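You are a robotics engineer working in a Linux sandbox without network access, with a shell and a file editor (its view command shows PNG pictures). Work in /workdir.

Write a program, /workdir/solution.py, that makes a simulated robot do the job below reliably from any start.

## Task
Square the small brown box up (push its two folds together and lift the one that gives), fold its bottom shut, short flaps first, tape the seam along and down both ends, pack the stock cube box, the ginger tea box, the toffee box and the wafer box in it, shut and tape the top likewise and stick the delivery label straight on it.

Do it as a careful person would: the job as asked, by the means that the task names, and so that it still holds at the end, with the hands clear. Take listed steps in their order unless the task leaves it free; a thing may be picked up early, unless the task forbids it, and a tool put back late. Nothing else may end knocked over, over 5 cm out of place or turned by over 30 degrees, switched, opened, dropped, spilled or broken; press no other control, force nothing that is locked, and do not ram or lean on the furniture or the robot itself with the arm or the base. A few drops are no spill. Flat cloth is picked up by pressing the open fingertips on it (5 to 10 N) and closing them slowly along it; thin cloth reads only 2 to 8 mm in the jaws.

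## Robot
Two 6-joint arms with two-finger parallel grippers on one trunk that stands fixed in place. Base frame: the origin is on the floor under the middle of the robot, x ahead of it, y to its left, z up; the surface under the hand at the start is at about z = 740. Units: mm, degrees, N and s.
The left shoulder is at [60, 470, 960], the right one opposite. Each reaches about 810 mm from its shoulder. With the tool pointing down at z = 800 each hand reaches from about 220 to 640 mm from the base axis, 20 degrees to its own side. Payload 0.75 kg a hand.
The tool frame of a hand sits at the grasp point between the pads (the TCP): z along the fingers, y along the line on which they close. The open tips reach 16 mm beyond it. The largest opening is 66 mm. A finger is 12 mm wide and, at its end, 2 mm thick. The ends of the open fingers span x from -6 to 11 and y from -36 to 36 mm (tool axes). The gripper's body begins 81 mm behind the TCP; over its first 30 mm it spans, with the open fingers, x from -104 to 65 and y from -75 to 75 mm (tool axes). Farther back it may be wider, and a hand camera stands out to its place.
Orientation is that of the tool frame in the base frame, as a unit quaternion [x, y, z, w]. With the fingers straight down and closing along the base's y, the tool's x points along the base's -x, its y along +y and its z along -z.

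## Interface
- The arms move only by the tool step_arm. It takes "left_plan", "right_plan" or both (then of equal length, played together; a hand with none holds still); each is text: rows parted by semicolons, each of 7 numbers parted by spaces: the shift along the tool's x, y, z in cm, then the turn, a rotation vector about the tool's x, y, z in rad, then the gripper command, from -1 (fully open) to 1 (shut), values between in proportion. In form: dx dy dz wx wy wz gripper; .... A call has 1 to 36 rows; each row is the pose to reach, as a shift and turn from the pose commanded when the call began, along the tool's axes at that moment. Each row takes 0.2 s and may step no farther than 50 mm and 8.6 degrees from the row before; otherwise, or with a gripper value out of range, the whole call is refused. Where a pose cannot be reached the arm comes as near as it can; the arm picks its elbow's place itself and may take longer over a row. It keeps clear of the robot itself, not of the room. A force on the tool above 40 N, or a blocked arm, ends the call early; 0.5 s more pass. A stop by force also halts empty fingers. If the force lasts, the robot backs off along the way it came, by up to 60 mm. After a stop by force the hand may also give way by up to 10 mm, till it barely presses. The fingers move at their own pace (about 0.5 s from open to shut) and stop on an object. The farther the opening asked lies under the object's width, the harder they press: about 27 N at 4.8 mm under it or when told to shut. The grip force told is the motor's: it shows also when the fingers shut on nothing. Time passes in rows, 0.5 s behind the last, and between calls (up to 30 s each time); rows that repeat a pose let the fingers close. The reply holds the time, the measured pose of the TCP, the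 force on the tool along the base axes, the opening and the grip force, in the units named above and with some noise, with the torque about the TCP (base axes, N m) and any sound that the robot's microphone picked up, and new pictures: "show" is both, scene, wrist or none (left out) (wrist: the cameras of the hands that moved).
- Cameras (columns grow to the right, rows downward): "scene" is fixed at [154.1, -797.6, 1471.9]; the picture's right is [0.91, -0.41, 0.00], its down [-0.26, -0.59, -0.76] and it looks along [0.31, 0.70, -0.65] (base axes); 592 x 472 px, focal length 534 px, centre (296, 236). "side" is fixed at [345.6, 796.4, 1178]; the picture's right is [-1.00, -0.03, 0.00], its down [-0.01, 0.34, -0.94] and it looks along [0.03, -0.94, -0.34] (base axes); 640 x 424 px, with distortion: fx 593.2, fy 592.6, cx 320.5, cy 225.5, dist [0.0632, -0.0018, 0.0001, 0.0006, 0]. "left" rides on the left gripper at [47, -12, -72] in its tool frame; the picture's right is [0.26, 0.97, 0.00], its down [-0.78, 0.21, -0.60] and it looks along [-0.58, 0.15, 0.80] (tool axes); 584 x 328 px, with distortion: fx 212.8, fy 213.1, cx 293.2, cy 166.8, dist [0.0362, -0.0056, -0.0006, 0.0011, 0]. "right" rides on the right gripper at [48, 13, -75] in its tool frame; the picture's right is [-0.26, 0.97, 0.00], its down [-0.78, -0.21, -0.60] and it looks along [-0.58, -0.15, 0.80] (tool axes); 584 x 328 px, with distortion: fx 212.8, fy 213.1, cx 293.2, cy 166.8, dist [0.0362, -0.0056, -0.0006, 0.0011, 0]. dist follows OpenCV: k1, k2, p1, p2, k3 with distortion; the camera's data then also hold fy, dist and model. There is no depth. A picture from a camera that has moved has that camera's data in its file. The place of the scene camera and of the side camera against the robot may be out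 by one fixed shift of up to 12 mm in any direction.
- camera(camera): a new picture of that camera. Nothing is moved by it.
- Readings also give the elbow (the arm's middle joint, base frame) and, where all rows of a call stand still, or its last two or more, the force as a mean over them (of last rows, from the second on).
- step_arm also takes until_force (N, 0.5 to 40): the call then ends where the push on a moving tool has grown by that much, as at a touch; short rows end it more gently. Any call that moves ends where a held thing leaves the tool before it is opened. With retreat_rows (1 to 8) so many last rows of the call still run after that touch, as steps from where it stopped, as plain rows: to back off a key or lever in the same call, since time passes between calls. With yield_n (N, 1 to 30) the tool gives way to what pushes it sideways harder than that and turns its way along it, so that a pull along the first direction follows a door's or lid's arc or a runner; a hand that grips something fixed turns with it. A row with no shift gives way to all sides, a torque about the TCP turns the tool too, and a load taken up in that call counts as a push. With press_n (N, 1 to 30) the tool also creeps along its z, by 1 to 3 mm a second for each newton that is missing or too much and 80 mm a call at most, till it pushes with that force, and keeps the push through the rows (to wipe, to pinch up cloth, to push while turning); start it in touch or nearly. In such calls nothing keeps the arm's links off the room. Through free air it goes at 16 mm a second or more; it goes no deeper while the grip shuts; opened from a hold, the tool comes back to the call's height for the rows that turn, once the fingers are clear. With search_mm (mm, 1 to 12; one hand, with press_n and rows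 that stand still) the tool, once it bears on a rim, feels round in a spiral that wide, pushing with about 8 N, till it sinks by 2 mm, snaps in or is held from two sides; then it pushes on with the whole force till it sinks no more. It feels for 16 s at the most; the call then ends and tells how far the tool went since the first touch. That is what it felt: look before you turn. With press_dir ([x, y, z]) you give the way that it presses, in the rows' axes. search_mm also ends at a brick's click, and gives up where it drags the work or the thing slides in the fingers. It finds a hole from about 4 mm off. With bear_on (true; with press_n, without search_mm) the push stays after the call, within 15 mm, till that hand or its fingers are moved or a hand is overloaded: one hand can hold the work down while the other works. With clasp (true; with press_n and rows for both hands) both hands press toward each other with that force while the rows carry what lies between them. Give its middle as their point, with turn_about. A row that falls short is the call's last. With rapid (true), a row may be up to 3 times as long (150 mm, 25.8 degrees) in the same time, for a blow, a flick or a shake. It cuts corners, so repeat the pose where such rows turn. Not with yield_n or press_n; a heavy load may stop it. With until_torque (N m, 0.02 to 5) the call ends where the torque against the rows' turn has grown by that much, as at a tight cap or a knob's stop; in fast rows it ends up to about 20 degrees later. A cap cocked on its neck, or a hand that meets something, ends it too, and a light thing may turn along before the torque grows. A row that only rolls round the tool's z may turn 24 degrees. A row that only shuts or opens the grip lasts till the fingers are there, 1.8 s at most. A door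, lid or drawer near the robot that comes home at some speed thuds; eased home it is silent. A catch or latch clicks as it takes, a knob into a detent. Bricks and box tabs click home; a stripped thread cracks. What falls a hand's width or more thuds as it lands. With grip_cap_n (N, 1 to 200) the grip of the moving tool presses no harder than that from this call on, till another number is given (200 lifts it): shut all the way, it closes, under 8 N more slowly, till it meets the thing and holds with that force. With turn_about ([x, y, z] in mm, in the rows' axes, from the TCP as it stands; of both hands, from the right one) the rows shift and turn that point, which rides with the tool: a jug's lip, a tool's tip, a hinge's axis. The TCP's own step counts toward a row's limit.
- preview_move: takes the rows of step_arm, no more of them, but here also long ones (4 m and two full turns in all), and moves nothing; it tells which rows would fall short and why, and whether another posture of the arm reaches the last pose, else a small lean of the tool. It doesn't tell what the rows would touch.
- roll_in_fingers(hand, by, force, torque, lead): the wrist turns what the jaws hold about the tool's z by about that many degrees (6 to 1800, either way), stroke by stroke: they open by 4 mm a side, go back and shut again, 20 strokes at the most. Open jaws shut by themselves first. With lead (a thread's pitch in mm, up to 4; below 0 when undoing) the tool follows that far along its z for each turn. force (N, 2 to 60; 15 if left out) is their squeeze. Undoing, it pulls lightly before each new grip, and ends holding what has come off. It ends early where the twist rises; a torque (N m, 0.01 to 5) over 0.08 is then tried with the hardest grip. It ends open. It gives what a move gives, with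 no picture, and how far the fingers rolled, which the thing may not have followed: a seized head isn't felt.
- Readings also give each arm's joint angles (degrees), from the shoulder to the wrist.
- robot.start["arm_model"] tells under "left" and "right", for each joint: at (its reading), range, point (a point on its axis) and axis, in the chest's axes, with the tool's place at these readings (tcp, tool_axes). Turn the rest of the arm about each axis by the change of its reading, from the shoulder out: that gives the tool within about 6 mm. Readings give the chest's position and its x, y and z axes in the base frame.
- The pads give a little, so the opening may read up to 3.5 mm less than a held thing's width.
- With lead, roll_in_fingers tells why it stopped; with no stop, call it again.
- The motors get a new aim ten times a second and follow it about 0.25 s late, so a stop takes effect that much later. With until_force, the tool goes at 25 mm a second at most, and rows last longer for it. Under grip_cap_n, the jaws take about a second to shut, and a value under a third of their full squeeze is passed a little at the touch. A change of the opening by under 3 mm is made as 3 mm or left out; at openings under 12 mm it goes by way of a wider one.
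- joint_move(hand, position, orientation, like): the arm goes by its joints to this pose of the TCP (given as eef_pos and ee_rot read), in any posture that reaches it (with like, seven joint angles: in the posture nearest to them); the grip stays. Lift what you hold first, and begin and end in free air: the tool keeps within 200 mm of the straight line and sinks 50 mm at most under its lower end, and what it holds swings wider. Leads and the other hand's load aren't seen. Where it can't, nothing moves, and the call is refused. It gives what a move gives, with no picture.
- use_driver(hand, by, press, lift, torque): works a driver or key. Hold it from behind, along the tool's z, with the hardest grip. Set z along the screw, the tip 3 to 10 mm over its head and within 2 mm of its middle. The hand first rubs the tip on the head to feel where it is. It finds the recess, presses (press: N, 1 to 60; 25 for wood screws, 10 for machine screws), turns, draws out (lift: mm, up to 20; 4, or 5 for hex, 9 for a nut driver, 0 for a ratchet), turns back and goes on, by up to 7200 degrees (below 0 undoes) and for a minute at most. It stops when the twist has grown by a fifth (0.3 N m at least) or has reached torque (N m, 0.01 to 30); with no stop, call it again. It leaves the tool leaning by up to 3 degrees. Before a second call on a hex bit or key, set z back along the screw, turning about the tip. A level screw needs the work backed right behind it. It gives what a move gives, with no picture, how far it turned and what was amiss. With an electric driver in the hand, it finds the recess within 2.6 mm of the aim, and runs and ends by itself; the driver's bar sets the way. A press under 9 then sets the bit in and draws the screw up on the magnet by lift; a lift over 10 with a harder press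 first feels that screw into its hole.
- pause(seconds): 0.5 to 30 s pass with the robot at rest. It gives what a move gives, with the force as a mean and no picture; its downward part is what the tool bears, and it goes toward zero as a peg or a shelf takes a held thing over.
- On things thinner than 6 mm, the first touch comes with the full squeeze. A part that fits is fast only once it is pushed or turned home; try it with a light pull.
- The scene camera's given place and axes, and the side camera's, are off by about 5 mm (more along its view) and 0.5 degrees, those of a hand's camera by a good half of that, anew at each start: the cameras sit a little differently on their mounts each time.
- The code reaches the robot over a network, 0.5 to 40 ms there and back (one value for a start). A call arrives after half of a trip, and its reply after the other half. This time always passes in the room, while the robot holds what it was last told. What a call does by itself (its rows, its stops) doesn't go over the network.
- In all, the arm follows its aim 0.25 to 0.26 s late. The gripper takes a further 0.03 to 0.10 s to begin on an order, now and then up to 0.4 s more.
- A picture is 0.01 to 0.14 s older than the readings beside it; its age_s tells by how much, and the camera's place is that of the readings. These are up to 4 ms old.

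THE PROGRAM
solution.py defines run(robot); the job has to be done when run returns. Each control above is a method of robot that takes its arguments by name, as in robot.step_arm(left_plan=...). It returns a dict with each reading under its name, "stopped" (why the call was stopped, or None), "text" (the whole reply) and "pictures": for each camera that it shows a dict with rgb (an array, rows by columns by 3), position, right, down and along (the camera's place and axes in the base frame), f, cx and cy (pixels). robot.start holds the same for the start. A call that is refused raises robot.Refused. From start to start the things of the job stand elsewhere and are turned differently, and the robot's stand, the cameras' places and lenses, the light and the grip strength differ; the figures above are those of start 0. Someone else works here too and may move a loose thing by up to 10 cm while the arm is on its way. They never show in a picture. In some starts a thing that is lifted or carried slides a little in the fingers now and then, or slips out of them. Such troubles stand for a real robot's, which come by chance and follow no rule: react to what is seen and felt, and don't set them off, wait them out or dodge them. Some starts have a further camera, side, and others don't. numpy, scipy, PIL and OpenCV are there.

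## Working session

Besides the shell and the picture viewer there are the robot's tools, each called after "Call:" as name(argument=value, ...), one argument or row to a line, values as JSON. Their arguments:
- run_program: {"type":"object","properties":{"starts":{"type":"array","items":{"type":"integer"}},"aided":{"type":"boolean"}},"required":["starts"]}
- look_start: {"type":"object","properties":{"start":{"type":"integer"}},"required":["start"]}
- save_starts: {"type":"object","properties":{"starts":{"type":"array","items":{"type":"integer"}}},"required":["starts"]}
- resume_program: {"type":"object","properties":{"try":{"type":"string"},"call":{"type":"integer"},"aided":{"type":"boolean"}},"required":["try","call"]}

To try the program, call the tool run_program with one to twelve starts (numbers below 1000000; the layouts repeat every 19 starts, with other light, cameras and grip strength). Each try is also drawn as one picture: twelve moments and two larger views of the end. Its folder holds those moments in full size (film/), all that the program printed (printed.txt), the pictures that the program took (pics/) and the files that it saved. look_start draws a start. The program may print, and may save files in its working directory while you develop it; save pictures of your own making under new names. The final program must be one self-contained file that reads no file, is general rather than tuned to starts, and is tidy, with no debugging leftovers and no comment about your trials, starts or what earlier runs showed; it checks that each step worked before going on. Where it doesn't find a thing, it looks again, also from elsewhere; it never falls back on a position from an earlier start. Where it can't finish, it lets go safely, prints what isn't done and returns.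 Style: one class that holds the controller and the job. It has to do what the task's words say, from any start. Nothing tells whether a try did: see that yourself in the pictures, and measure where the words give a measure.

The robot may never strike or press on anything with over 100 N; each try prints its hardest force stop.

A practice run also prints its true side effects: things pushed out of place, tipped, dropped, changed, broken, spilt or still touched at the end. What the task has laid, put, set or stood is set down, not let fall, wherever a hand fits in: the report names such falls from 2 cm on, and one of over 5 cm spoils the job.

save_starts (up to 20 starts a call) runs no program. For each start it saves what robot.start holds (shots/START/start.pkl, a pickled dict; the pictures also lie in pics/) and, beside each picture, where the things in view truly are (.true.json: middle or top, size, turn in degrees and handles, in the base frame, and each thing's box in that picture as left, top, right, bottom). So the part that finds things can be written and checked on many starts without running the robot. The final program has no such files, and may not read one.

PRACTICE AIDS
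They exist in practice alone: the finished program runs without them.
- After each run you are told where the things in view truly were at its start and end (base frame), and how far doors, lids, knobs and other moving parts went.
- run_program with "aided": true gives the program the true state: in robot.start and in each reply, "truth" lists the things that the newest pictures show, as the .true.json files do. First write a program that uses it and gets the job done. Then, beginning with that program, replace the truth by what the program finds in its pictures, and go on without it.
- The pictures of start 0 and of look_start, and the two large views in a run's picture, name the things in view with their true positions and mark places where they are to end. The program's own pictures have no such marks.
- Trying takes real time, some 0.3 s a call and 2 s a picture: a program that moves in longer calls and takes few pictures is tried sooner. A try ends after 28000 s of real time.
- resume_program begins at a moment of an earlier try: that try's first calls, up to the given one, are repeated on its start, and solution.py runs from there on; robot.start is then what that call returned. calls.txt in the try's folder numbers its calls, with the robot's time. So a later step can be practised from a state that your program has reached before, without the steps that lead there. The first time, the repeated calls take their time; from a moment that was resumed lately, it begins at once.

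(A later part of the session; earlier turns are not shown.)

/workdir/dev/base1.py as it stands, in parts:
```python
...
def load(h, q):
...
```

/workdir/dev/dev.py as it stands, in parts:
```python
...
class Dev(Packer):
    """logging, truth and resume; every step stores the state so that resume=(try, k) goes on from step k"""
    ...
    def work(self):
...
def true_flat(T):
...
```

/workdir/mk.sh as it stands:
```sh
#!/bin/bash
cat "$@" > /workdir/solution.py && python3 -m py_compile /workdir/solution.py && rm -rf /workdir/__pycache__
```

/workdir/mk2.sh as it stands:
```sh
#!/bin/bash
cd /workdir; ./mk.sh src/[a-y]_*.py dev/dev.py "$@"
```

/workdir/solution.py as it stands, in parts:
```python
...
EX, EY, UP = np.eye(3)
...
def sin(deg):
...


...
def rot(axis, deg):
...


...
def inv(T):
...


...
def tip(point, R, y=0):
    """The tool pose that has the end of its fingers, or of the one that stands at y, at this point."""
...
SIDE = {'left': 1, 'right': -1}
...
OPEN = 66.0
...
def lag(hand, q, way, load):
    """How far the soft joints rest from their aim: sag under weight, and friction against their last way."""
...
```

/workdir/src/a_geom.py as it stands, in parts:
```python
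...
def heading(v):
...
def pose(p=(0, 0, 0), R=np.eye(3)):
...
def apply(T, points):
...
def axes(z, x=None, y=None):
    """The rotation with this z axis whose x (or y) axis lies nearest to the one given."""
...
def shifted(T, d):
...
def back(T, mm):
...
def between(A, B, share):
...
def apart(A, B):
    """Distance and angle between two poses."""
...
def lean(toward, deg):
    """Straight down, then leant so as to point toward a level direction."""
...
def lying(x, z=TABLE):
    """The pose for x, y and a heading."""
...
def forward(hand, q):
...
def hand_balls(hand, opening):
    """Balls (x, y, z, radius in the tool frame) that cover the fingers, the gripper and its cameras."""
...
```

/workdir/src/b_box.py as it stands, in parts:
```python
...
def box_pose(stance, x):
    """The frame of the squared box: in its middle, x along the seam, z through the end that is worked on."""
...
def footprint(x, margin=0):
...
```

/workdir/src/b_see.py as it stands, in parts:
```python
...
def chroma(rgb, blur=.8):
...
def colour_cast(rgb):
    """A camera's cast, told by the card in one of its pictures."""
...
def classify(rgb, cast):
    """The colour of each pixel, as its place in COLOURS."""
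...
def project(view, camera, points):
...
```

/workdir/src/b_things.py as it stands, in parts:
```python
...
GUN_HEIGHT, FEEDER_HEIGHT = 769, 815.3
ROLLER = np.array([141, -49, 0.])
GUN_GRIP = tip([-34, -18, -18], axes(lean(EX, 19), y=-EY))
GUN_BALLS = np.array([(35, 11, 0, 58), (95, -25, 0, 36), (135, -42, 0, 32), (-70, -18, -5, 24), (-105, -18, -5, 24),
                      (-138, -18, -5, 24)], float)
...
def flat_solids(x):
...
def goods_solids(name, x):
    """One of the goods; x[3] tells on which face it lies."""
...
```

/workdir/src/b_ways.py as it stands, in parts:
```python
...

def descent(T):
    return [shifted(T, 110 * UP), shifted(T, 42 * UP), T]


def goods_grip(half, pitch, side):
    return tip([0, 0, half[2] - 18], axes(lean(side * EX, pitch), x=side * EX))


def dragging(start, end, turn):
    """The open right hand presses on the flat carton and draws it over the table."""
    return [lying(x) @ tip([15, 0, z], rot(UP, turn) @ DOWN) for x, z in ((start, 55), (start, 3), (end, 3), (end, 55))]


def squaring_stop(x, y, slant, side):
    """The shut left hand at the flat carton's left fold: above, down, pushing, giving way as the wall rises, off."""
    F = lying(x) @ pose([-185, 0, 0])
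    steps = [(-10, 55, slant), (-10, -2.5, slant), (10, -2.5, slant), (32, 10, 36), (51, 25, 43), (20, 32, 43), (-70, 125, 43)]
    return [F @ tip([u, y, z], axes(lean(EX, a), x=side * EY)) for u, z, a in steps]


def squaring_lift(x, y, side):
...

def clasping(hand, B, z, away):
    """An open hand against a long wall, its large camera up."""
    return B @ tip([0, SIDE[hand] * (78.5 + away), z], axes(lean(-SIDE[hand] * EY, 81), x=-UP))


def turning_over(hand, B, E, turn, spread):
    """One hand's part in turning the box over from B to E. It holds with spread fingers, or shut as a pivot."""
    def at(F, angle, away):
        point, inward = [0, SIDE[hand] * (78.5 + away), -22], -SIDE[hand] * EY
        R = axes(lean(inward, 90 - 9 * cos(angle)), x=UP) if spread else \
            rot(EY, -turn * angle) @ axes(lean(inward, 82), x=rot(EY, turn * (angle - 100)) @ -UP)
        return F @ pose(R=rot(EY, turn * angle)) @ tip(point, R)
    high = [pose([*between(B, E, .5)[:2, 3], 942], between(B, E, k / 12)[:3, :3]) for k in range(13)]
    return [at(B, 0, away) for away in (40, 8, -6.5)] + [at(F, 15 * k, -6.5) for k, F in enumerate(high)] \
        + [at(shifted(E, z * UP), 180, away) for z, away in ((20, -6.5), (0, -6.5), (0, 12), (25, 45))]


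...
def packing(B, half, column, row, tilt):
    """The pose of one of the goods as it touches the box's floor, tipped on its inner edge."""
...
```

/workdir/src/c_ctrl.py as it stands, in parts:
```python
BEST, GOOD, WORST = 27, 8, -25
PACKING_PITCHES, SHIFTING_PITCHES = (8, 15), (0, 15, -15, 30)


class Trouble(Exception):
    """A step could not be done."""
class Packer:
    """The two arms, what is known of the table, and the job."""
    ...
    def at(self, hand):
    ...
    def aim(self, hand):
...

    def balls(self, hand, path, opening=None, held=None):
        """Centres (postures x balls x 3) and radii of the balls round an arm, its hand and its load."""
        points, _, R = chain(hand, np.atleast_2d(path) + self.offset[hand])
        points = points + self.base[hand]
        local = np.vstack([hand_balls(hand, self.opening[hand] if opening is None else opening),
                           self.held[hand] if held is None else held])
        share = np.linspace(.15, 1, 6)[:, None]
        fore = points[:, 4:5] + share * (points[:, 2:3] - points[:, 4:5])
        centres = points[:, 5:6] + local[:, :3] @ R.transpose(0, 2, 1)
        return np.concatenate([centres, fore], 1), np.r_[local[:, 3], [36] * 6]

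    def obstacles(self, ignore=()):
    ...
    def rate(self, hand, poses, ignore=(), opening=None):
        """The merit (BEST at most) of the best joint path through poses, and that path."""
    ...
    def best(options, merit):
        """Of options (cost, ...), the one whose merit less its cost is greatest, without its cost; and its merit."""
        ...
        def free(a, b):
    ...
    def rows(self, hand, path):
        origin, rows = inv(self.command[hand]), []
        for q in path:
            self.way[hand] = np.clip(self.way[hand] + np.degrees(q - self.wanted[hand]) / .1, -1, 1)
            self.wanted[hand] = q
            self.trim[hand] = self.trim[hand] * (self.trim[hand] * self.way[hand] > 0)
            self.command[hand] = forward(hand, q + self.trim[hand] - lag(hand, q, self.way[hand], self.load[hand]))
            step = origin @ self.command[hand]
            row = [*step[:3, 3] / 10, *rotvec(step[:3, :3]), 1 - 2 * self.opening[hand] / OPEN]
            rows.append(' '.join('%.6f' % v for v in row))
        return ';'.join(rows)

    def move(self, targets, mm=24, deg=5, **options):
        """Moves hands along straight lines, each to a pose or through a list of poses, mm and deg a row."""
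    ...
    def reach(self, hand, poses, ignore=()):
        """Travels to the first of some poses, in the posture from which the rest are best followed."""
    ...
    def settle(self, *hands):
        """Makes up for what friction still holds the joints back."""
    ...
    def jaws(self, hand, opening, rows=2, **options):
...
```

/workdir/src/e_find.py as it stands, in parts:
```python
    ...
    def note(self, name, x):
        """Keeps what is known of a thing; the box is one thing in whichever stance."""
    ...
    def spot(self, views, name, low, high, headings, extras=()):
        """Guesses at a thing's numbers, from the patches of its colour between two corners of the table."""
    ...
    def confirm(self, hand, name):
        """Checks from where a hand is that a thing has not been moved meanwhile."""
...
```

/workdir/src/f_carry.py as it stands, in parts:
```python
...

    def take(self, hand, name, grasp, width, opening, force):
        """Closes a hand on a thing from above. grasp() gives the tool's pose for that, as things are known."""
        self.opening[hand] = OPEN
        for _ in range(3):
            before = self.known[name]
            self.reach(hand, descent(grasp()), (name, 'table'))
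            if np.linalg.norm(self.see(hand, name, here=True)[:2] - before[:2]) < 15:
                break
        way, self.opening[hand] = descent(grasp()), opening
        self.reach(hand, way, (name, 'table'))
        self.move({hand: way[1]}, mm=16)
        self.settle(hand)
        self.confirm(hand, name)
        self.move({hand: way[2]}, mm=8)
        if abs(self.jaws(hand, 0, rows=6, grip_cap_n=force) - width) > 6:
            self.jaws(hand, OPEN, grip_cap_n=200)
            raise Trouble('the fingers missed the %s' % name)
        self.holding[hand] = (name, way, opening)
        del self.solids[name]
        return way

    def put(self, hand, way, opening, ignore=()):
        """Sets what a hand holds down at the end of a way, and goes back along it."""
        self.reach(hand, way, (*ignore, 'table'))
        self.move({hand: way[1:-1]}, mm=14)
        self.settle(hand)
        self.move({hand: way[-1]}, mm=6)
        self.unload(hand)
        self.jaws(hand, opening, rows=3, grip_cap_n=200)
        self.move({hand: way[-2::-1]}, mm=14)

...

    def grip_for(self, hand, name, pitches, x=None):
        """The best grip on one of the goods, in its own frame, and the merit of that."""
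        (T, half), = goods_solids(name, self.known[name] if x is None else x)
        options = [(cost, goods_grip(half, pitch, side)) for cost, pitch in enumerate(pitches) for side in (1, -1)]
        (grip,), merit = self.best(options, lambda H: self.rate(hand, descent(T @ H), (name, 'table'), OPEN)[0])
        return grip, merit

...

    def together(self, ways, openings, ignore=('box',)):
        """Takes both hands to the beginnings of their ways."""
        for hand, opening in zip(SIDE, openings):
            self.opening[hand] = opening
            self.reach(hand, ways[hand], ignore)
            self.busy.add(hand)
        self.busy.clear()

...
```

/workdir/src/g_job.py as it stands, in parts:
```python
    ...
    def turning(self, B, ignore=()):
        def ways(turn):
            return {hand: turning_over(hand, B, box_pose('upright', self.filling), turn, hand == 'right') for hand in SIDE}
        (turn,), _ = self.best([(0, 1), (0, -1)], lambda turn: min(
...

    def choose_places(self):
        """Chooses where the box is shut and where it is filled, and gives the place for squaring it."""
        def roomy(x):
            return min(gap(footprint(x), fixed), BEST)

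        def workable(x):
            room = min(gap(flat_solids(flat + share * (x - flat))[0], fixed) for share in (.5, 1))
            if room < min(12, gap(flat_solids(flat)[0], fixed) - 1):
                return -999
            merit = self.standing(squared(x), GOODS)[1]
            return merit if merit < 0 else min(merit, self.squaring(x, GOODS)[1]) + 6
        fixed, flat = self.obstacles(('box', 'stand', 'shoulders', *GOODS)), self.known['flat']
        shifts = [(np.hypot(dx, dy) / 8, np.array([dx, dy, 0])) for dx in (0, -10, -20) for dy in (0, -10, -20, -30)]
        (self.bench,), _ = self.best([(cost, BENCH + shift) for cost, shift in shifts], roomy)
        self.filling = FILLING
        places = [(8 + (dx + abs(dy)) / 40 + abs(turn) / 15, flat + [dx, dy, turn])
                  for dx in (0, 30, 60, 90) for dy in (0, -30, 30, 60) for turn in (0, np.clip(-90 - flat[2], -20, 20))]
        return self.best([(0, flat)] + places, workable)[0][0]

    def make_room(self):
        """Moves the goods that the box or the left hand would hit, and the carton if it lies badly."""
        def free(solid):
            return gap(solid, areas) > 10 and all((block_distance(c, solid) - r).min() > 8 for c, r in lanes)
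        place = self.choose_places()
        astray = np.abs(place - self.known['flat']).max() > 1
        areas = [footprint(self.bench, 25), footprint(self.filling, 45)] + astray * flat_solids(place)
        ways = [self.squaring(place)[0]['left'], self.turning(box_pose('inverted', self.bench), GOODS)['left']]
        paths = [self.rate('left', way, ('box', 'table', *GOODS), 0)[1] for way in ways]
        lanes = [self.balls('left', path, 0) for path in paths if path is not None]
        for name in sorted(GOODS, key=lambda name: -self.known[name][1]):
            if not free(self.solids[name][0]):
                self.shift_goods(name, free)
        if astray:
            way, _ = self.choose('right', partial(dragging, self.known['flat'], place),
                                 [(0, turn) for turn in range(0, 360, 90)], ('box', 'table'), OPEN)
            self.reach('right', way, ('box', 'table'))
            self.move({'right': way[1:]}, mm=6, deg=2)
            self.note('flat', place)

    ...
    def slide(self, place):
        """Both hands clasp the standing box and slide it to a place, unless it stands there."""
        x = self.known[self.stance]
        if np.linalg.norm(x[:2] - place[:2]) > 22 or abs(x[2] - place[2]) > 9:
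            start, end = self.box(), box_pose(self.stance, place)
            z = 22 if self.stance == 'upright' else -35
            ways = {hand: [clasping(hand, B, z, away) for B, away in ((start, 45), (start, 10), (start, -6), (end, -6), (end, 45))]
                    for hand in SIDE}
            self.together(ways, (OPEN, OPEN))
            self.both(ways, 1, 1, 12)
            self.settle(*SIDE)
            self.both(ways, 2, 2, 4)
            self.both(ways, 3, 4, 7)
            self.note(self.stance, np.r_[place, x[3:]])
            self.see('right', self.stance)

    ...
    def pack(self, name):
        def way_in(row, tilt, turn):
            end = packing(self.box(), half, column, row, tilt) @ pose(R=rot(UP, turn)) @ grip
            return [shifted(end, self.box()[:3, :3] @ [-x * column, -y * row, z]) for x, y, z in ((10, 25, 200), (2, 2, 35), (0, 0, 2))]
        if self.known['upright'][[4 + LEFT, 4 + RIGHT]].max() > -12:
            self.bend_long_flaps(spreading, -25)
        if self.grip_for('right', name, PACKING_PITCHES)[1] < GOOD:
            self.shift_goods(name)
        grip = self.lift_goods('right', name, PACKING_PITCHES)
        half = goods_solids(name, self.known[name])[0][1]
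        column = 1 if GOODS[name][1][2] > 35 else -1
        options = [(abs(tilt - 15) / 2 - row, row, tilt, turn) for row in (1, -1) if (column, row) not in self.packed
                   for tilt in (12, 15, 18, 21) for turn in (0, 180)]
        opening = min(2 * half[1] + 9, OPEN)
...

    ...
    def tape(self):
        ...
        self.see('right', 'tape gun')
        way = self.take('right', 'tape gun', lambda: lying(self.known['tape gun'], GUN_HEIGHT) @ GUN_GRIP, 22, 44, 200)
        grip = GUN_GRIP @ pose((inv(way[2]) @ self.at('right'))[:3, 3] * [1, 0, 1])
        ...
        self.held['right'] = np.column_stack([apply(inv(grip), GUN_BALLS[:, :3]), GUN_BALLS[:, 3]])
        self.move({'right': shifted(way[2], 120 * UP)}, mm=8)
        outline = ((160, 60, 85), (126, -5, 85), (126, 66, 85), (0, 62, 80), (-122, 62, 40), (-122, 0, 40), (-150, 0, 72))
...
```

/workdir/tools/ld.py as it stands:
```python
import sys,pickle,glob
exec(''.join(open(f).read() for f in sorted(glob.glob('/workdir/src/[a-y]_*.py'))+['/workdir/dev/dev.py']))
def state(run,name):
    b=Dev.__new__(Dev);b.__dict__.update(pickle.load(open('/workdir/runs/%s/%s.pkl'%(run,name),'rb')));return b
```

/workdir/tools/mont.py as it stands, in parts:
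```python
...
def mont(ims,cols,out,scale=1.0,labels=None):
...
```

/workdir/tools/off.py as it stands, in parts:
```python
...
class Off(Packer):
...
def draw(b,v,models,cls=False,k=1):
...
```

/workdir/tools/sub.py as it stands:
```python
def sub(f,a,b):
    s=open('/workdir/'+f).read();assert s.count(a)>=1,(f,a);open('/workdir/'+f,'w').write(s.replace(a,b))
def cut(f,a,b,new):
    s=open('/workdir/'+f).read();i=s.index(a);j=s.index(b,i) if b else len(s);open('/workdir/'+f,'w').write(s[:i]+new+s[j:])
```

```bash
cd /workdir && cat > tools/layouts.py <<'E'
exec(open('/workdir/tools/off.py').read())
out={};ims=[]
for s in range(19):
    b=Off(s);st=b.robot.start;T={}
    for f in glob.glob('shots/%d/pics/*.true.json'%s):
        for t in json.load(open(f))['things']: T[t['name']]=t
    F=true_flat(T);K={'flat':np.r_[apply(F,[185,0,0])[:2],heading(F[:,0])]}
    for n in GOODS: K[n]=np.r_[T[n]['centre'][:2],T[n]['yaw'],0]
    t=T['delivery label'];K['feeder']=np.r_[t['centre'][:2],t['yaw']+90]
    views=[]
    for cam in st['pictures']:
        if cam in('left',):continue
        p=st['pictures'][cam];v=dict(focus=np.array([p['f'],p.get('fy',p['f'])]),centre=np.array([p['cx'],p['cy']])-.5,C=pose(p['position'],np.c_[p['right'],p['down'],p['along']]))
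        lens=np.vstack([np.column_stack([np.diag(v['focus']),v['centre']]),UP]);rgb=cv2.undistort(p['rgb'],lens,np.array(p.get('dist',[0]*5),float)).astype(np.float32)
        v.update(rgb=rgb,colours=classify(rgb,colour_cast(rgb)),layers=[*cv2.split(chroma(rgb,.4)),rgb[...,1]/500])
        if cam=='scene':views.append(v)
    b.camera=lambda v:v['C']
    for n,area in {'tape gun':((200,-850),(780,-200),(-30,0,30,60)),'leaflet':((550,-750),(1100,250),(-30,0,30))}.items():
        K[n],ok=b.fit(views,n,b.spot(views,n,*area))
    print(s,K['tape gun'],K['leaflet']);out[s]=K
    ims.append(draw(b,views[0],[THINGS[n]['model'](x) for n,x in K.items()]))
pickle.dump(out,open('tools/layouts.pkl','wb'));mont(ims,5,'view/a.png',.5)
E
python3 tools/layouts.py
```

```text
0 [ 519.9 -574.9   62.8] [ 763.4 -263.2  -17.7]
1 [ 446.4 -509.4   33.4] [ 692.5 -175.9   14. ]
2 [ 400.8 -597.2    3.6] [ 655.9 -380.3  -13.9]
3 [ 817.2 -292.9   42.5] [ 688.6 -215.9    9.3]
4 [ 417.7 -487.9   -0. ] [ 620.3 -169.7   -6. ]
5 [ 346.2 -566.2   -0.4] [ 701.4 -262.4  -21.7]
6 [ 376.4 -601.6   92.8] [ 638.2 -202.1   -6.3]
7 [ 580.2 -485.4   99.1] [ 736.  -258.    -8.9]
8 [ 430.7 -513.9   -1. ] [ 627.2 -268.7    5.8]
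9 [ 581.6 -401.7   17.3] [ 779.4 -229.3   -1.5]
10 [ 425.8 -498.5    3.2] [ 655.1 -186.8   -0.5]
11 [ 344.3 -483.8    2.3] [ 662.3 -268.     5.6]
12 [ 411.9 -530.2   27.3] [ 675.6 -187.6   -6.5]
13 [ 417.2 -689.6   20.3] [ 703.3 -452.4   16. ]
14 [ 451.7 -503.2   66.1] [ 737.8 -171.8   -0.1]
15 [ 407.4 -548.7   21. ] [ 645.3 -345.1    8.1]Traceback (most recent call last):
  File "/workdir/tools/layouts.py", line 19, in <module>
    K[n],ok=b.fit(views,n,b.spot(views,n,*area))
            ~~~~~^^^^^^^^^^^^^^^^^^^^^^^^^^^^^^^
  File "<string>", line 973, in fit
  File "<string>", line 923, in search
ValueError: max() iterable argument is empty
```

```bash
cd /workdir && python3 - <<'E'
exec(open('/workdir/tools/sub.py').read())
sub('src/g_job.py',"+ astray * flat_solids(place)","+ (flat_solids(place) if astray else [])")
sub('src/c_ctrl.py',"""    def balls(self, hand, path, opening=None, held=None):
        \"\"\"Centres (postures x balls x 3) and radii of the balls round an arm, its hand and its load.\"\"\"
""","""    def balls(self, hand, path, opening=None, held=None):
        \"\"\"Centres (postures x balls x 3) and radii of the balls round an arm, its hand and its load.\"\"\"
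        if opening is None:
            opening = self.reading[hand + '_width'] if hand in self.holding else self.opening[hand]
""")
sub('src/c_ctrl.py',"""hand_balls(hand, self.opening[hand] if opening is None else opening),
                           self.held""","hand_balls(hand, opening), self.held")
import pickle,numpy as np
L=pickle.load(open('tools/layouts.pkl','rb'));L[17]['tape gun']=np.array([540,-450,20.]);pickle.dump(L,open('tools/layouts.pkl','wb'))
E
time python3 tools/dry4.py 14 4 15
```

```text
14 t194 n62 p12 cpu1 | ARMS shut:1370 -2; ARMS shut:1371 3; ERR shut and tape its bottom: the fingers missed the tape gun ['seal:1438', 'tape:1403', 'take:1105']
4 t192 n61 p12 cpu1 | ARMS shut:1370 -2; ARMS shut:1371 3; ERR shut and tape its bottom: the fingers missed the tape gun ['seal:1438', 'tape:1403', 'take:1105']
15 t13 n8 p3 cpu1 | bench [390 -168 -6]; ERR square the box: the fingers missed the wafer box ['square:1248', 'make_room:1238', 'shift_goods:47']
real	0m3.351s
user	0m5.141s
sys	0m0.106s
```

```bash
cd /workdir && sed -i 's/f=sys._getframe(3);r\[h/f=sys._getframe(4);r[h/' tools/dry4.py && time python3 tools/dry4.py
```

```text
0 t968 n328 p53 cpu8 | drag [0 60 0]; tof->[490 80]; ARMS shut:1370 -2; ARMS shut:1371 3; ARMS roll:1399 13; ARMS tape:1420 5; STEP left 54 2.6 tape; sto->[310 0]; gin->[310 0]; tof->[310 0]; waf->[310 0]; shut:1366 l m7(e3 c64); ARMS shut:1370 7; ARMS shut:1371 11; ARMS tape:1420 8; HIT label:1457 feeder -6; HIT label:1458 feeder -2
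1 t904 n294 p49 cpu7 | ARMS shut:1370 -2; ARMS shut:1371 3; ARMS roll:1399 13; ARMS tape:1420 5; STEP left 54 2.6 tape; gin->[310 0]; tof->[310 0]; waf->[310 0]; shut:1366 l m7(e3 c64); ARMS shut:1370 7; ARMS shut:1371 11; ARMS tape:1420 8; HIT label:1457 feeder -6; HIT label:1458 feeder -2
2 t565 n191 p32 cpu4 | drag [0 0 20]; sto->[310 40]; ARMS shut:1370 -2; ARMS shut:1371 3; ARMS roll:1399 13; ARMS tape:1420 5; STEP left 54 2.6 tape; gin->[310 0]; tof->[310 0]; take:1094 l m-999; ERR pack the wafer box: the left hand cannot get at its work ['pack:1325', 'shift_goods:47', 'shift_goods:1161']
3 t942 n308 p51 cpu6 | ARMS shut:1370 -2; ARMS shut:1371 3; ARMS roll:1399 13; ARMS tape:1420 5; STEP left 54 2.6 tape; sto->[310 0]; gin->[310 0]; tof->[310 0]; waf->[310 0]; shut:1366 l m7(e3 c64); ARMS shut:1370 7; ARMS shut:1371 11; ARMS tape:1420 8; HIT label:1457 feeder -6; HIT label:1458 feeder -2
4 t959 n310 p51 cpu6 | ARMS shut:1370 -2; ARMS shut:1371 3; ARMS roll:1399 13; ARMS tape:1420 5; STEP left 54 2.6 tape; turn_over:1284 r m7(e6 c5); sto->[310 0]; gin->[310 0]; tof->[310 0]; waf->[310 0]; shut:1366 l m7(e3 c64); ARMS shut:1370 7; ARMS shut:1371 11; ARMS tape:1420 8; HIT label:1457 feeder -6; HIT label:1458 feeder -2
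5 t170 n54 p10 cpu1 | ARMS shut:1370 -2; ARMS shut:1371 3; take:1094 r m-52(e13 c-12); ERR shut and tape its bottom: the right hand cannot get at its work ['seal:1438', 'tape:1403', 'take:1094']
6 t301 n95 p17 cpu3 | drag [0 0 20]; tof->[490 200]; ARMS shut:1370 -2; ARMS shut:1371 3; ARMS roll:1399 13; ARMS tape:1420 5; STEP left 54 2.6 tape; turn_over:1284 l m-26(e4 c-5); ERR turn it over: the left hand cannot get at its work ['turn_over:1284', 'together:1170', 'reach:45']
7 t875 n290 p49 cpu6 | ARMS shut:1370 -2; ARMS shut:1371 3; ARMS roll:1399 13; ARMS tape:1420 5; STEP left 54 2.6 tape; put:1112 r m6(e26 c-0); HIT put:1115 leafle -0; gin->[310 0]; tof->[310 0]; waf->[310 0]; shut:1366 l m7(e3 c64); ARMS shut:1370 7; ARMS shut:1371 11; ARMS tape:1420 8; HIT label:1457 feeder -6; HIT label:1458 feeder -2
8 t628 n217 p37 cpu5 | tof->[400 80]; ARMS shut:1370 -2; ARMS shut:1371 3; ARMS roll:1399 13; ARMS tape:1420 5; STEP left 54 2.6 tape; gin->[310 0]; tof->[310 0]; waf->[310 0]; slide:1300 l m-45(e4 c-9); ERR shut and tape the top: the left hand cannot get at its work ['seal:1433', 'slide:1300', 'together:1170']
9 t921 n306 p51 cpu6 | sto->[310 80]; ARMS shut:1370 -2; ARMS shut:1371 3; ARMS roll:1399 13; ARMS tape:1420 5; STEP left 54 2.6 tape; gin->[310 0]; tof->[310 0]; waf->[310 0]; shut:1366 l m7(e3 c64); ARMS shut:1370 7; ARMS shut:1371 11; ARMS tape:1420 8; HIT label:1457 feeder -6; HIT label:1458 feeder -2
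10 t1 n1 p1 cpu0 | take:1094 l m-999; ERR square the box: the left hand cannot get at its work ['square:1248', 'make_room:1238', 'shift_goods:47']
11 t205 n69 p12 cpu2 | drag [0 0 17]; gin->[490 320]; ARMS shut:1370 -2; ARMS shut:1371 3; take:1094 r m-60(e7 c-12); ERR shut and tape its bottom: the right hand cannot get at its work ['seal:1438', 'tape:1403', 'take:1094']
12 t854 n277 p47 cpu6 | ARMS shut:1370 -2; ARMS shut:1371 3; ARMS roll:1399 13; ARMS tape:1420 5; STEP left 54 2.6 tape; gin->[310 0]; waf->[310 0]; shut:1366 l m7(e3 c64); ARMS shut:1370 7; ARMS shut:1371 11; ARMS tape:1420 8; HIT label:1457 feeder -6; HIT label:1458 feeder -2
13 t968 n323 p53 cpu9 | drag [0 60 16]; take:1094 l m1(e2 c8); take:1098 l m3(e2 c8); tof->[445 0]; sto->[400 120]; ARMS shut:1370 -2; ARMS shut:1371 3; ARMS roll:1399 13; ARMS tape:1420 5; STEP left 54 2.6 tape; sto->[310 0]; tof->[310 0]; waf->[310 0]; shut:1366 l m7(e3 c64); ARMS shut:1370 7; ARMS shut:1371 11; ARMS tape:1420 8; HIT label:1457 feeder -6; HIT label:1458 feeder -2
14 t937 n309 p51 cpu7 | ARMS shut:1370 -2; ARMS shut:1371 3; ARMS roll:1399 13; ARMS tape:1420 5; STEP left 54 2.6 tape; sto->[310 0]; gin->[310 0]; take:1094 l m-17(e22 c-5); take:1098 l m-15(e22 c-5); HIT take:1099 feeder -5; HIT take:1100 feeder -5; HIT take:1102 feeder -10; HIT lift_goods:1145 feeder -11; tof->[310 0]; waf->[310 0]; shut:1366 l m7(e3 c64); ARMS shut:1370 7; ARMS shut:1371 11; ARMS tape:1420 8; HIT label:1457 feeder -6; HIT label:1458 feeder -2
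15 t606 n216 p37 cpu8 | bench [390 -168 -6]; waf->[400 120]; tof->[310 80]; shut:1366 l m-3(e1 c80); ARMS shut:1370 -2; ARMS shut:1371 3; ARMS roll:1399 13; ARMS tape:1420 5; STEP left 55 2.6 tape; turn_over:1284 l m6(e3 c7); gin->[310 -40]; waf->[310 0]; slide:1300 l m-57(e4 c-11); ERR shut and tape the top: the left hand cannot get at its work ['seal:1433', 'slide:1300', 'together:1170']
16 t367 n123 p21 cpu5 | gin->[355 120]; waf->[400 240]; ARMS shut:1370 -2; ARMS shut:1371 3; ARMS roll:1399 13; ARMS tape:1420 5; STEP left 54 2.6 tape; take:1094 l m-999; ERR pack the stock cube box: the left hand cannot get at its work ['pack:1325', 'shift_goods:47', 'shift_goods:1161']
17 t973 n325 p53 cpu8 | drag [0 30 20]; sto->[490 280]; ARMS shut:1370 -2; ARMS shut:1371 3; ARMS roll:1399 13; ARMS tape:1420 5; STEP left 54 2.6 tape; sto->[310 0]; gin->[310 0]; tof->[310 0]; waf->[310 0]; shut:1366 l m7(e3 c64); ARMS shut:1370 7; ARMS shut:1371 11; ARMS tape:1420 8; HIT label:1457 feeder -6; HIT label:1458 feeder -2
18 t456 n153 p27 cpu3 | sto->[310 40]; ARMS shut:1370 -2; ARMS shut:1371 3; ARMS roll:1399 13; ARMS tape:1420 5; STEP left 54 2.6 tape; gin->[310 0]; take:1094 l m-999; ERR pack the toffee box: the left hand cannot get at its work ['pack:1325', 'shift_goods:47', 'shift_goods:1161']
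real	0m59.024s
user	1m51.763s
sys	0m0.679s
```

```bash
cd /workdir; cat > /tmp/t.py <<'E'
exec(open('/workdir/tools/off.py').read())
ims=[]
for s,cam in ((5,'scene'),(11,'scene'),(5,'right'),(11,'right')):
    b=Off(s);p=b.robot.start['pictures'][cam];v=dict(focus=np.array([p['f'],p.get('fy',p['f'])]),centre=np.array([p['cx'],p['cy']])-.5);C=pose(p['position'],np.c_[p['right'],p['down'],p['along']])
    im=np.ascontiguousarray((255*(p['rgb'][:,:,::-1]/255.)**.6).astype(np.uint8))
    for x,z,c in ((175,836,(0,0,255)),(120,836,(0,255,0)),(175,740,(255,0,255))):
        for y in range(-800,801,50):
            u=project(v,C,np.array([[x,y,z]]))[0]
            if abs(u).max()<2000:cv2.circle(im,tuple(u.astype(int)),2 if y!=-450 else 4,c,-1)
    ims.append(im)
mont(ims,2,'view/a.png')
E
python3 /tmp/t.py
```

```text
(no output)
```

View /workdir/view/a.png

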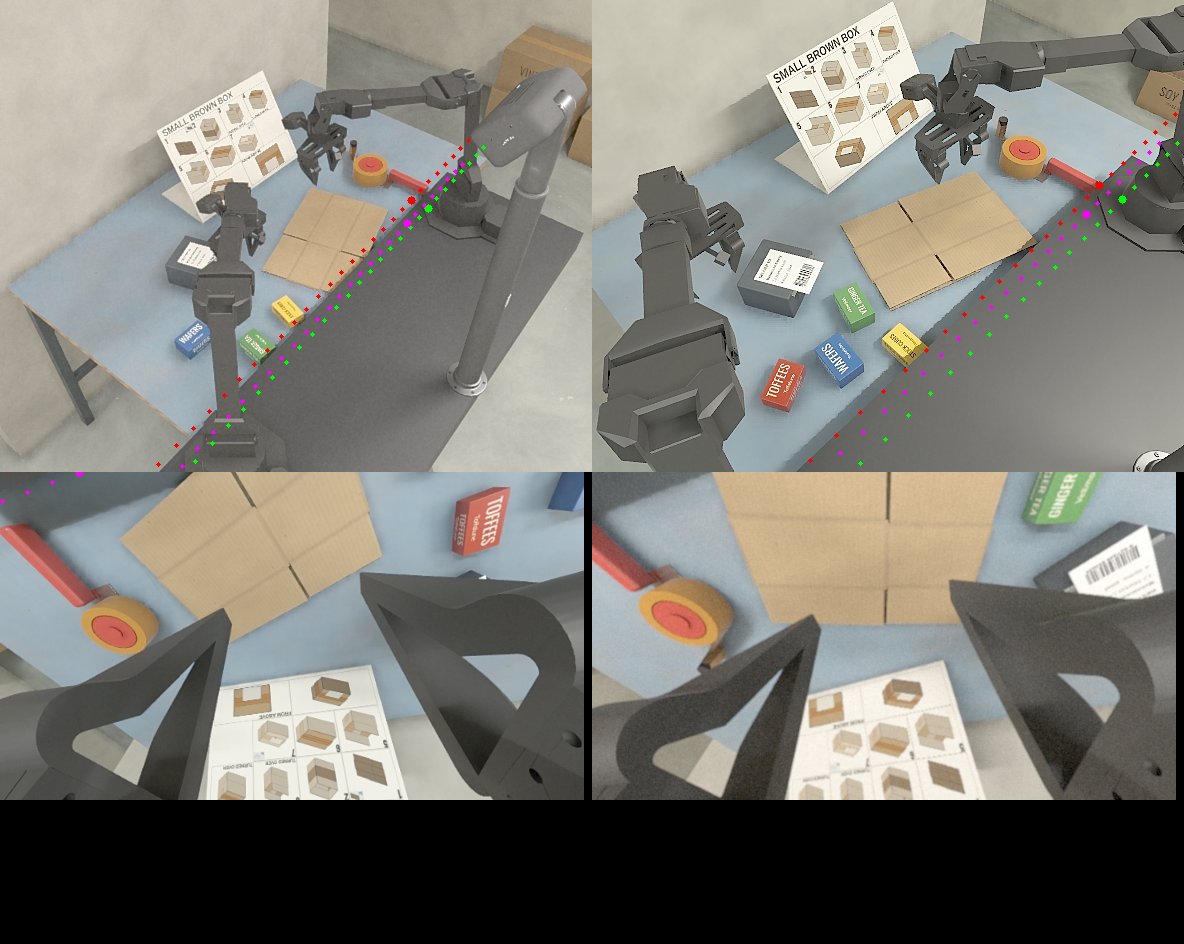

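```bash
cd /workdir && cat > /tmp/t.py <<'E'
exec(open('/workdir/tools/sub.py').read())
sub('src/c_ctrl.py',"""            self.command[hand] = forward(hand, q + self.trim[hand] - lag(hand, q, self.way[hand], self.load[hand]))
""","""            aim = forward(hand, q + self.trim[hand] - lag(hand, q, self.way[hand], self.load[hand]))
            far, turn = apart(self.command[hand], aim)
            self.command[hand] = between(self.command[hand], aim, 1 / max(far / 49, turn / 8.4, 1))
""")
sub('src/c_ctrl.py',"PACKING_PITCHES, SHIFTING_PITCHES = (8, 15), (0, 15, -15, 30)\n","""PACKING_GRIPS = [(pitch / 4 - 2, pitch, 0, side) for pitch in (8, 15) for side in (1, -1)]
SHIFTING_GRIPS = [(abs(pitch) / 8 + abs(roll) / 1.5, pitch, roll, side) for pitch in (0, 12, -12, 24, -24, 36)
                  for roll in (0, 9, -9, 17, -17, 23, -23, 28, -28) for side in (1, -1)]
""")
cut('src/b_ways.py','def descent(','def dragging(','''def descent(T):
    return [shifted(T, 110 * UP), shifted(T, 42 * UP), T]


def goods_grip(half, pitch, roll, side):
    """A grip across one of the goods, in its frame. If it is rolled, the lower fingertip nudges it first."""
    R = rot(EX, roll) @ axes(lean(side * EX, pitch), x=side * EX)
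    return tip([0, 8 * sin(roll), max(half[2] - 18, 33 * abs(sin(roll)) + 2 - half[2])], R)


def goods_picking(solid, *grip):
    T = solid[0] @ goods_grip(solid[1], *grip)
    return [shifted(back(T, 80), 30 * UP), back(T, 42), T]


def gun_picking(x, slant):
    return descent(lying(x, GUN_HEIGHT) @ tip([slant / 2 - 43.5, -18, -18], axes(lean(EX, slant), y=-EY)))


''')
sub('src/b_things.py',"GUN_GRIP = tip([-34, -18, -18], axes(lean(EX, 19), y=-EY))\n","")
sub('src/b_ways.py','''def clasping(hand, B, z, away):''','''def clasping(hand, B, x, z, away):''')
sub('src/b_ways.py','''tip([0, SIDE[hand] * (78.5 + away), z]''','''tip([x, SIDE[hand] * (78.5 + away), z]''')
cut('src/f_carry.py','    def take(','    def put(','''    def take(self, hand, name, script, options, width, opening, force):
        """Closes a hand on a thing from above, the best way that a script gives. Gives the option for that way."""
        def plan():
            option, _ = self.best(options, lambda *o: self.rate(hand, script(*o), (name, 'table'), opening)[0])
            self.reach(hand, script(*option), (name, 'table'))
            return option, script(*option)
        self.opening[hand] = opening
        option, way = plan()
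        for _ in range(3):
            before = self.known[name]
            moved = np.linalg.norm(self.see(hand, name, here=True)[:2] - before[:2])
            option, way = plan()
            if moved < 15:
                break
        self.move({hand: way[1]}, mm=16)
        self.settle(hand)
        self.confirm(hand, name)
        self.move({hand: way[2]}, mm=8)
        if not -5 < self.jaws(hand, 0, rows=6, grip_cap_n=force) - width < 9:
            self.jaws(hand, OPEN, grip_cap_n=200)
            raise Trouble('the fingers missed the %s' % name)
        self.holding[hand] = (name, way, opening)
        del self.solids[name]
        return option

''')
cut('src/f_carry.py','    def grip_for(','    def together(','''    def grip_for(self, hand, name, solid, grips):
        """The best of some grips on one of the goods, and its merit."""
        return self.best(grips, lambda *grip: self.rate(hand, goods_picking(solid, *grip), (name, 'table'), OPEN)[0])

    def lift_goods(self, hand, name, grips):
        """Picks up one of the goods, and gives the tool's pose in its frame."""
        def script(*grip):
            return goods_picking(self.solids[name][0], *grip)
        half = self.solids[name][0][1]
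        pitch, _, side = self.take(hand, name, script, grips, 2 * half[1] - 1, OPEN, 12)
        grip = goods_grip(half, pitch, 0, side)
        self.load[hand][3] = .8
        self.held[hand] = np.array([[*apply(inv(grip), [x, 0, 0]), half[2]] for x in (-24, 0, 24)])
        self.move({hand: [shifted(self.aim(hand), 25 * UP), self.holding[hand][1][0]]}, mm=14)
        return grip

    def shift_goods(self, name, free=lambda solid: True):
        """Sets one of the goods on a free spot, if possible where the right hand can take it for packing."""
        def merit(x):
            solid, = goods_solids(name, x)
            if gap(solid, self.obstacles((name,))) < 25 or not free(solid):
                return -999
            handy = self.grip_for('right', name, solid, PACKING_GRIPS)[1]
            return self.rate(hand, descent(solid[0] @ grip), (name, 'table'), OPEN)[0] + np.clip(handy - 20, -12, 0)
        found = {hand: self.grip_for(hand, name, self.solids[name][0], SHIFTING_GRIPS) for hand in SIDE}
        hand = max(SIDE, key=lambda h: found[h][1] - abs(found[h][0][1]) / 1.5 + 4 * SIDE[h])
        pitch, _, side = found[hand][0]
        grip = goods_grip(self.solids[name][0][1], pitch, 0, side)
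        spots = [(abs(y) / 100, np.r_[x, y, turn, self.known[name][3]])
                 for x in range(310, 500, 45) for y in range(-40, 400, 40) for turn in range(-165, 180, 45)]
        if self.best(spots, merit)[1] < WORST:
            raise Trouble('there is no free spot for the %s' % name)
        grip = self.lift_goods(hand, name, SHIFTING_GRIPS)
        (spot,), _ = self.best(spots, merit)
        self.put(hand, descent(goods_solids(name, spot)[0][0] @ grip), OPEN)
        self.note(name, spot)

''')
sub('src/g_job.py',"self.grip_for('right', name, PACKING_PITCHES)","self.grip_for('right', name, self.solids[name][0], PACKING_GRIPS)")
sub('src/g_job.py',"PACKING_PITCHES","PACKING_GRIPS")
sub('src/g_job.py',"footprint(self.bench, 25)","footprint(self.bench, 12)")
cut('src/g_job.py',"        way = self.take('right', 'tape gun'","        seat =","""        self.take('right', 'tape gun', lambda slant: gun_picking(self.known['tape gun'], slant),
                  [(0, 19), (8, 15), (16, 11), (24, 7)], 22, 44, 200)
        G = lying(self.known['tape gun'], GUN_HEIGHT)
        grip = inv(G) @ self.aim('right') @ pose((inv(self.aim('right')) @ self.at('right'))[:3, 3] * [1, 0, 1])
""")
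sub('src/g_job.py',"shifted(way[2], 120 * UP)","shifted(self.aim('right'), 120 * UP)")
cut('src/g_job.py',"            z = 22 if","            self.together(ways, (OPEN","""            z = 24 if self.stance == 'upright' else -35
            steps = ((start, 45), (start, 10), (start, -6), (end, -6), (end, 30))
            ways = self.choose_both(lambda hand, along: [clasping(hand, B, along, z, away) for B, away in steps],
                                    [(0, 0), (3, -30), (6, -55)], (OPEN, OPEN))
""")
cut('src/g_job.py',"        def ways(turn):\n            return {hand: turning","    def choose_places","""        def script(hand, turn, roll):
            return turning_over(hand, B, box_pose('upright', self.filling), turn, None if hand == 'right' else roll)
        options = [(abs(roll - 100) / 8, turn, roll) for turn in (1, -1) for roll in (100, 75, 125, 150)]
        return self.choose_both(script, options, (0, OPEN), ignore)

""")
sub('src/b_ways.py','turn, spread):','turn, roll):')
sub('src/b_ways.py','if spread else','if roll is None else')
sub('src/b_ways.py','(angle - 100)','(angle - roll)')
sub('src/f_carry.py','    def together(','''    def choose_both(self, script, options, openings, ignore=()):
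        """The ways that a script gives the two hands for the best of its options."""
        option, _ = self.best(options, lambda *o: min(self.rate(hand, script(hand, *o), ('box', *ignore), opening)[0]
                                                      for hand, opening in zip(SIDE, openings)))
        return {hand: script(hand, *option) for hand in SIDE}

    def together(''')
sub('tools/dry4.py',"if g<20:","if g<float(os.environ.get('G',-9)):")
sub('tools/dry4.py',"if c<0:","if c<0 and not s.caller().startswith('label'):")
sub('tools/dry4.py',"os.environ.get('M',8)","os.environ.get('M',5)")
sub('tools/dry4.py',"    def choose_places","""    def take(s,h,name,*a):
        o=Packer.take(s,h,name,*a)
        if (o[0]!=19 if len(o)==1 else o[1] or abs(o[0])>24):s.out.append('%s %s%s'%(h[0],name[:3],o))
        return o
    def choose_places""")
sub('tools/dry4.py',";s.out.append('%s->%s'",";a and s.out.append('%s->%s'")
E
python3 /tmp/t.py; time python3 tools/dry4.py
```

```text
0 t957 n325 p53 cpu10 | drag [0 60 0]; tof->[490 80]
1 t904 n294 p49 cpu8 | 
2 t966 n315 p51 cpu8 | drag [0 0 20]; sto->[310 40]; plan:1107 r m1(e2 c7); plan:1107 r m2(e2 c7); r waf[24, 28, -1]
3 t955 n310 p51 cpu8 | l sto[12, -9, -1]
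4 t963 n310 p51 cpu8 | 
5 t939 n296 p49 cpu8 | r tap[11]
6 t298 n95 p17 cpu4 | drag [0 0 20]; tof->[445 160]; turn_over:1307 l m-26(e4 c-5); ERR turn it over: the left hand cannot get at its work ['turn_over:1307', 'together:1194', 'reach:45']
7 t881 n290 p49 cpu7 | HIT put:1133 leafle -0
8 t954 n312 p51 cpu9 | l tof[0, 9, 1]; tof->[400 80]
9 t924 n305 p51 cpu8 | sto->[310 80]
10 t903 n294 p49 cpu8 | r waf[-24, -9, 1]
11 t312 n99 p17 cpu4 | drag [0 0 17]; gin->[490 320]; r tap[11]; turn_over:1307 r m-144(e5 c-29); ERR turn it over: the right hand cannot get at its work ['turn_over:1307', 'together:1194', 'reach:45']
12 t861 n276 p47 cpu7 | 
13 t967 n311 p51 cpu11 | drag [0 60 16]; tof->[445 0]; sto->[400 80]
14 t941 n309 p51 cpu9 | l tof[0, 28, -1]
15 t710 n239 p41 cpu8 | bench [390 -168 -6]; tof->[490 120]; shut:1390 l m-3(e1 c80); shut:1390 l m-999; ERR shut and tape the top: the left hand cannot get at its work ['seal:1463', 'shut:1390', 'together:1194']
16 t993 n336 p55 cpu12 | gin->[355 120]; waf->[490 40]; r sto[36, 28, 1]
17 t961 n323 p53 cpu9 | drag [0 30 20]; sto->[490 280]
18 t905 n301 p51 cpu8 | sto->[310 40]; r tof[36, 0, 1]
real	1m26.586s
user	2m42.997s
sys	0m0.994s
```

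```bash
cd /workdir && cat > exp/j1.py <<'E'
def run(robot):
    Dev(robot, once=True).work()
E
./mk2.sh exp/j1.py
```

```text
(no output)
```

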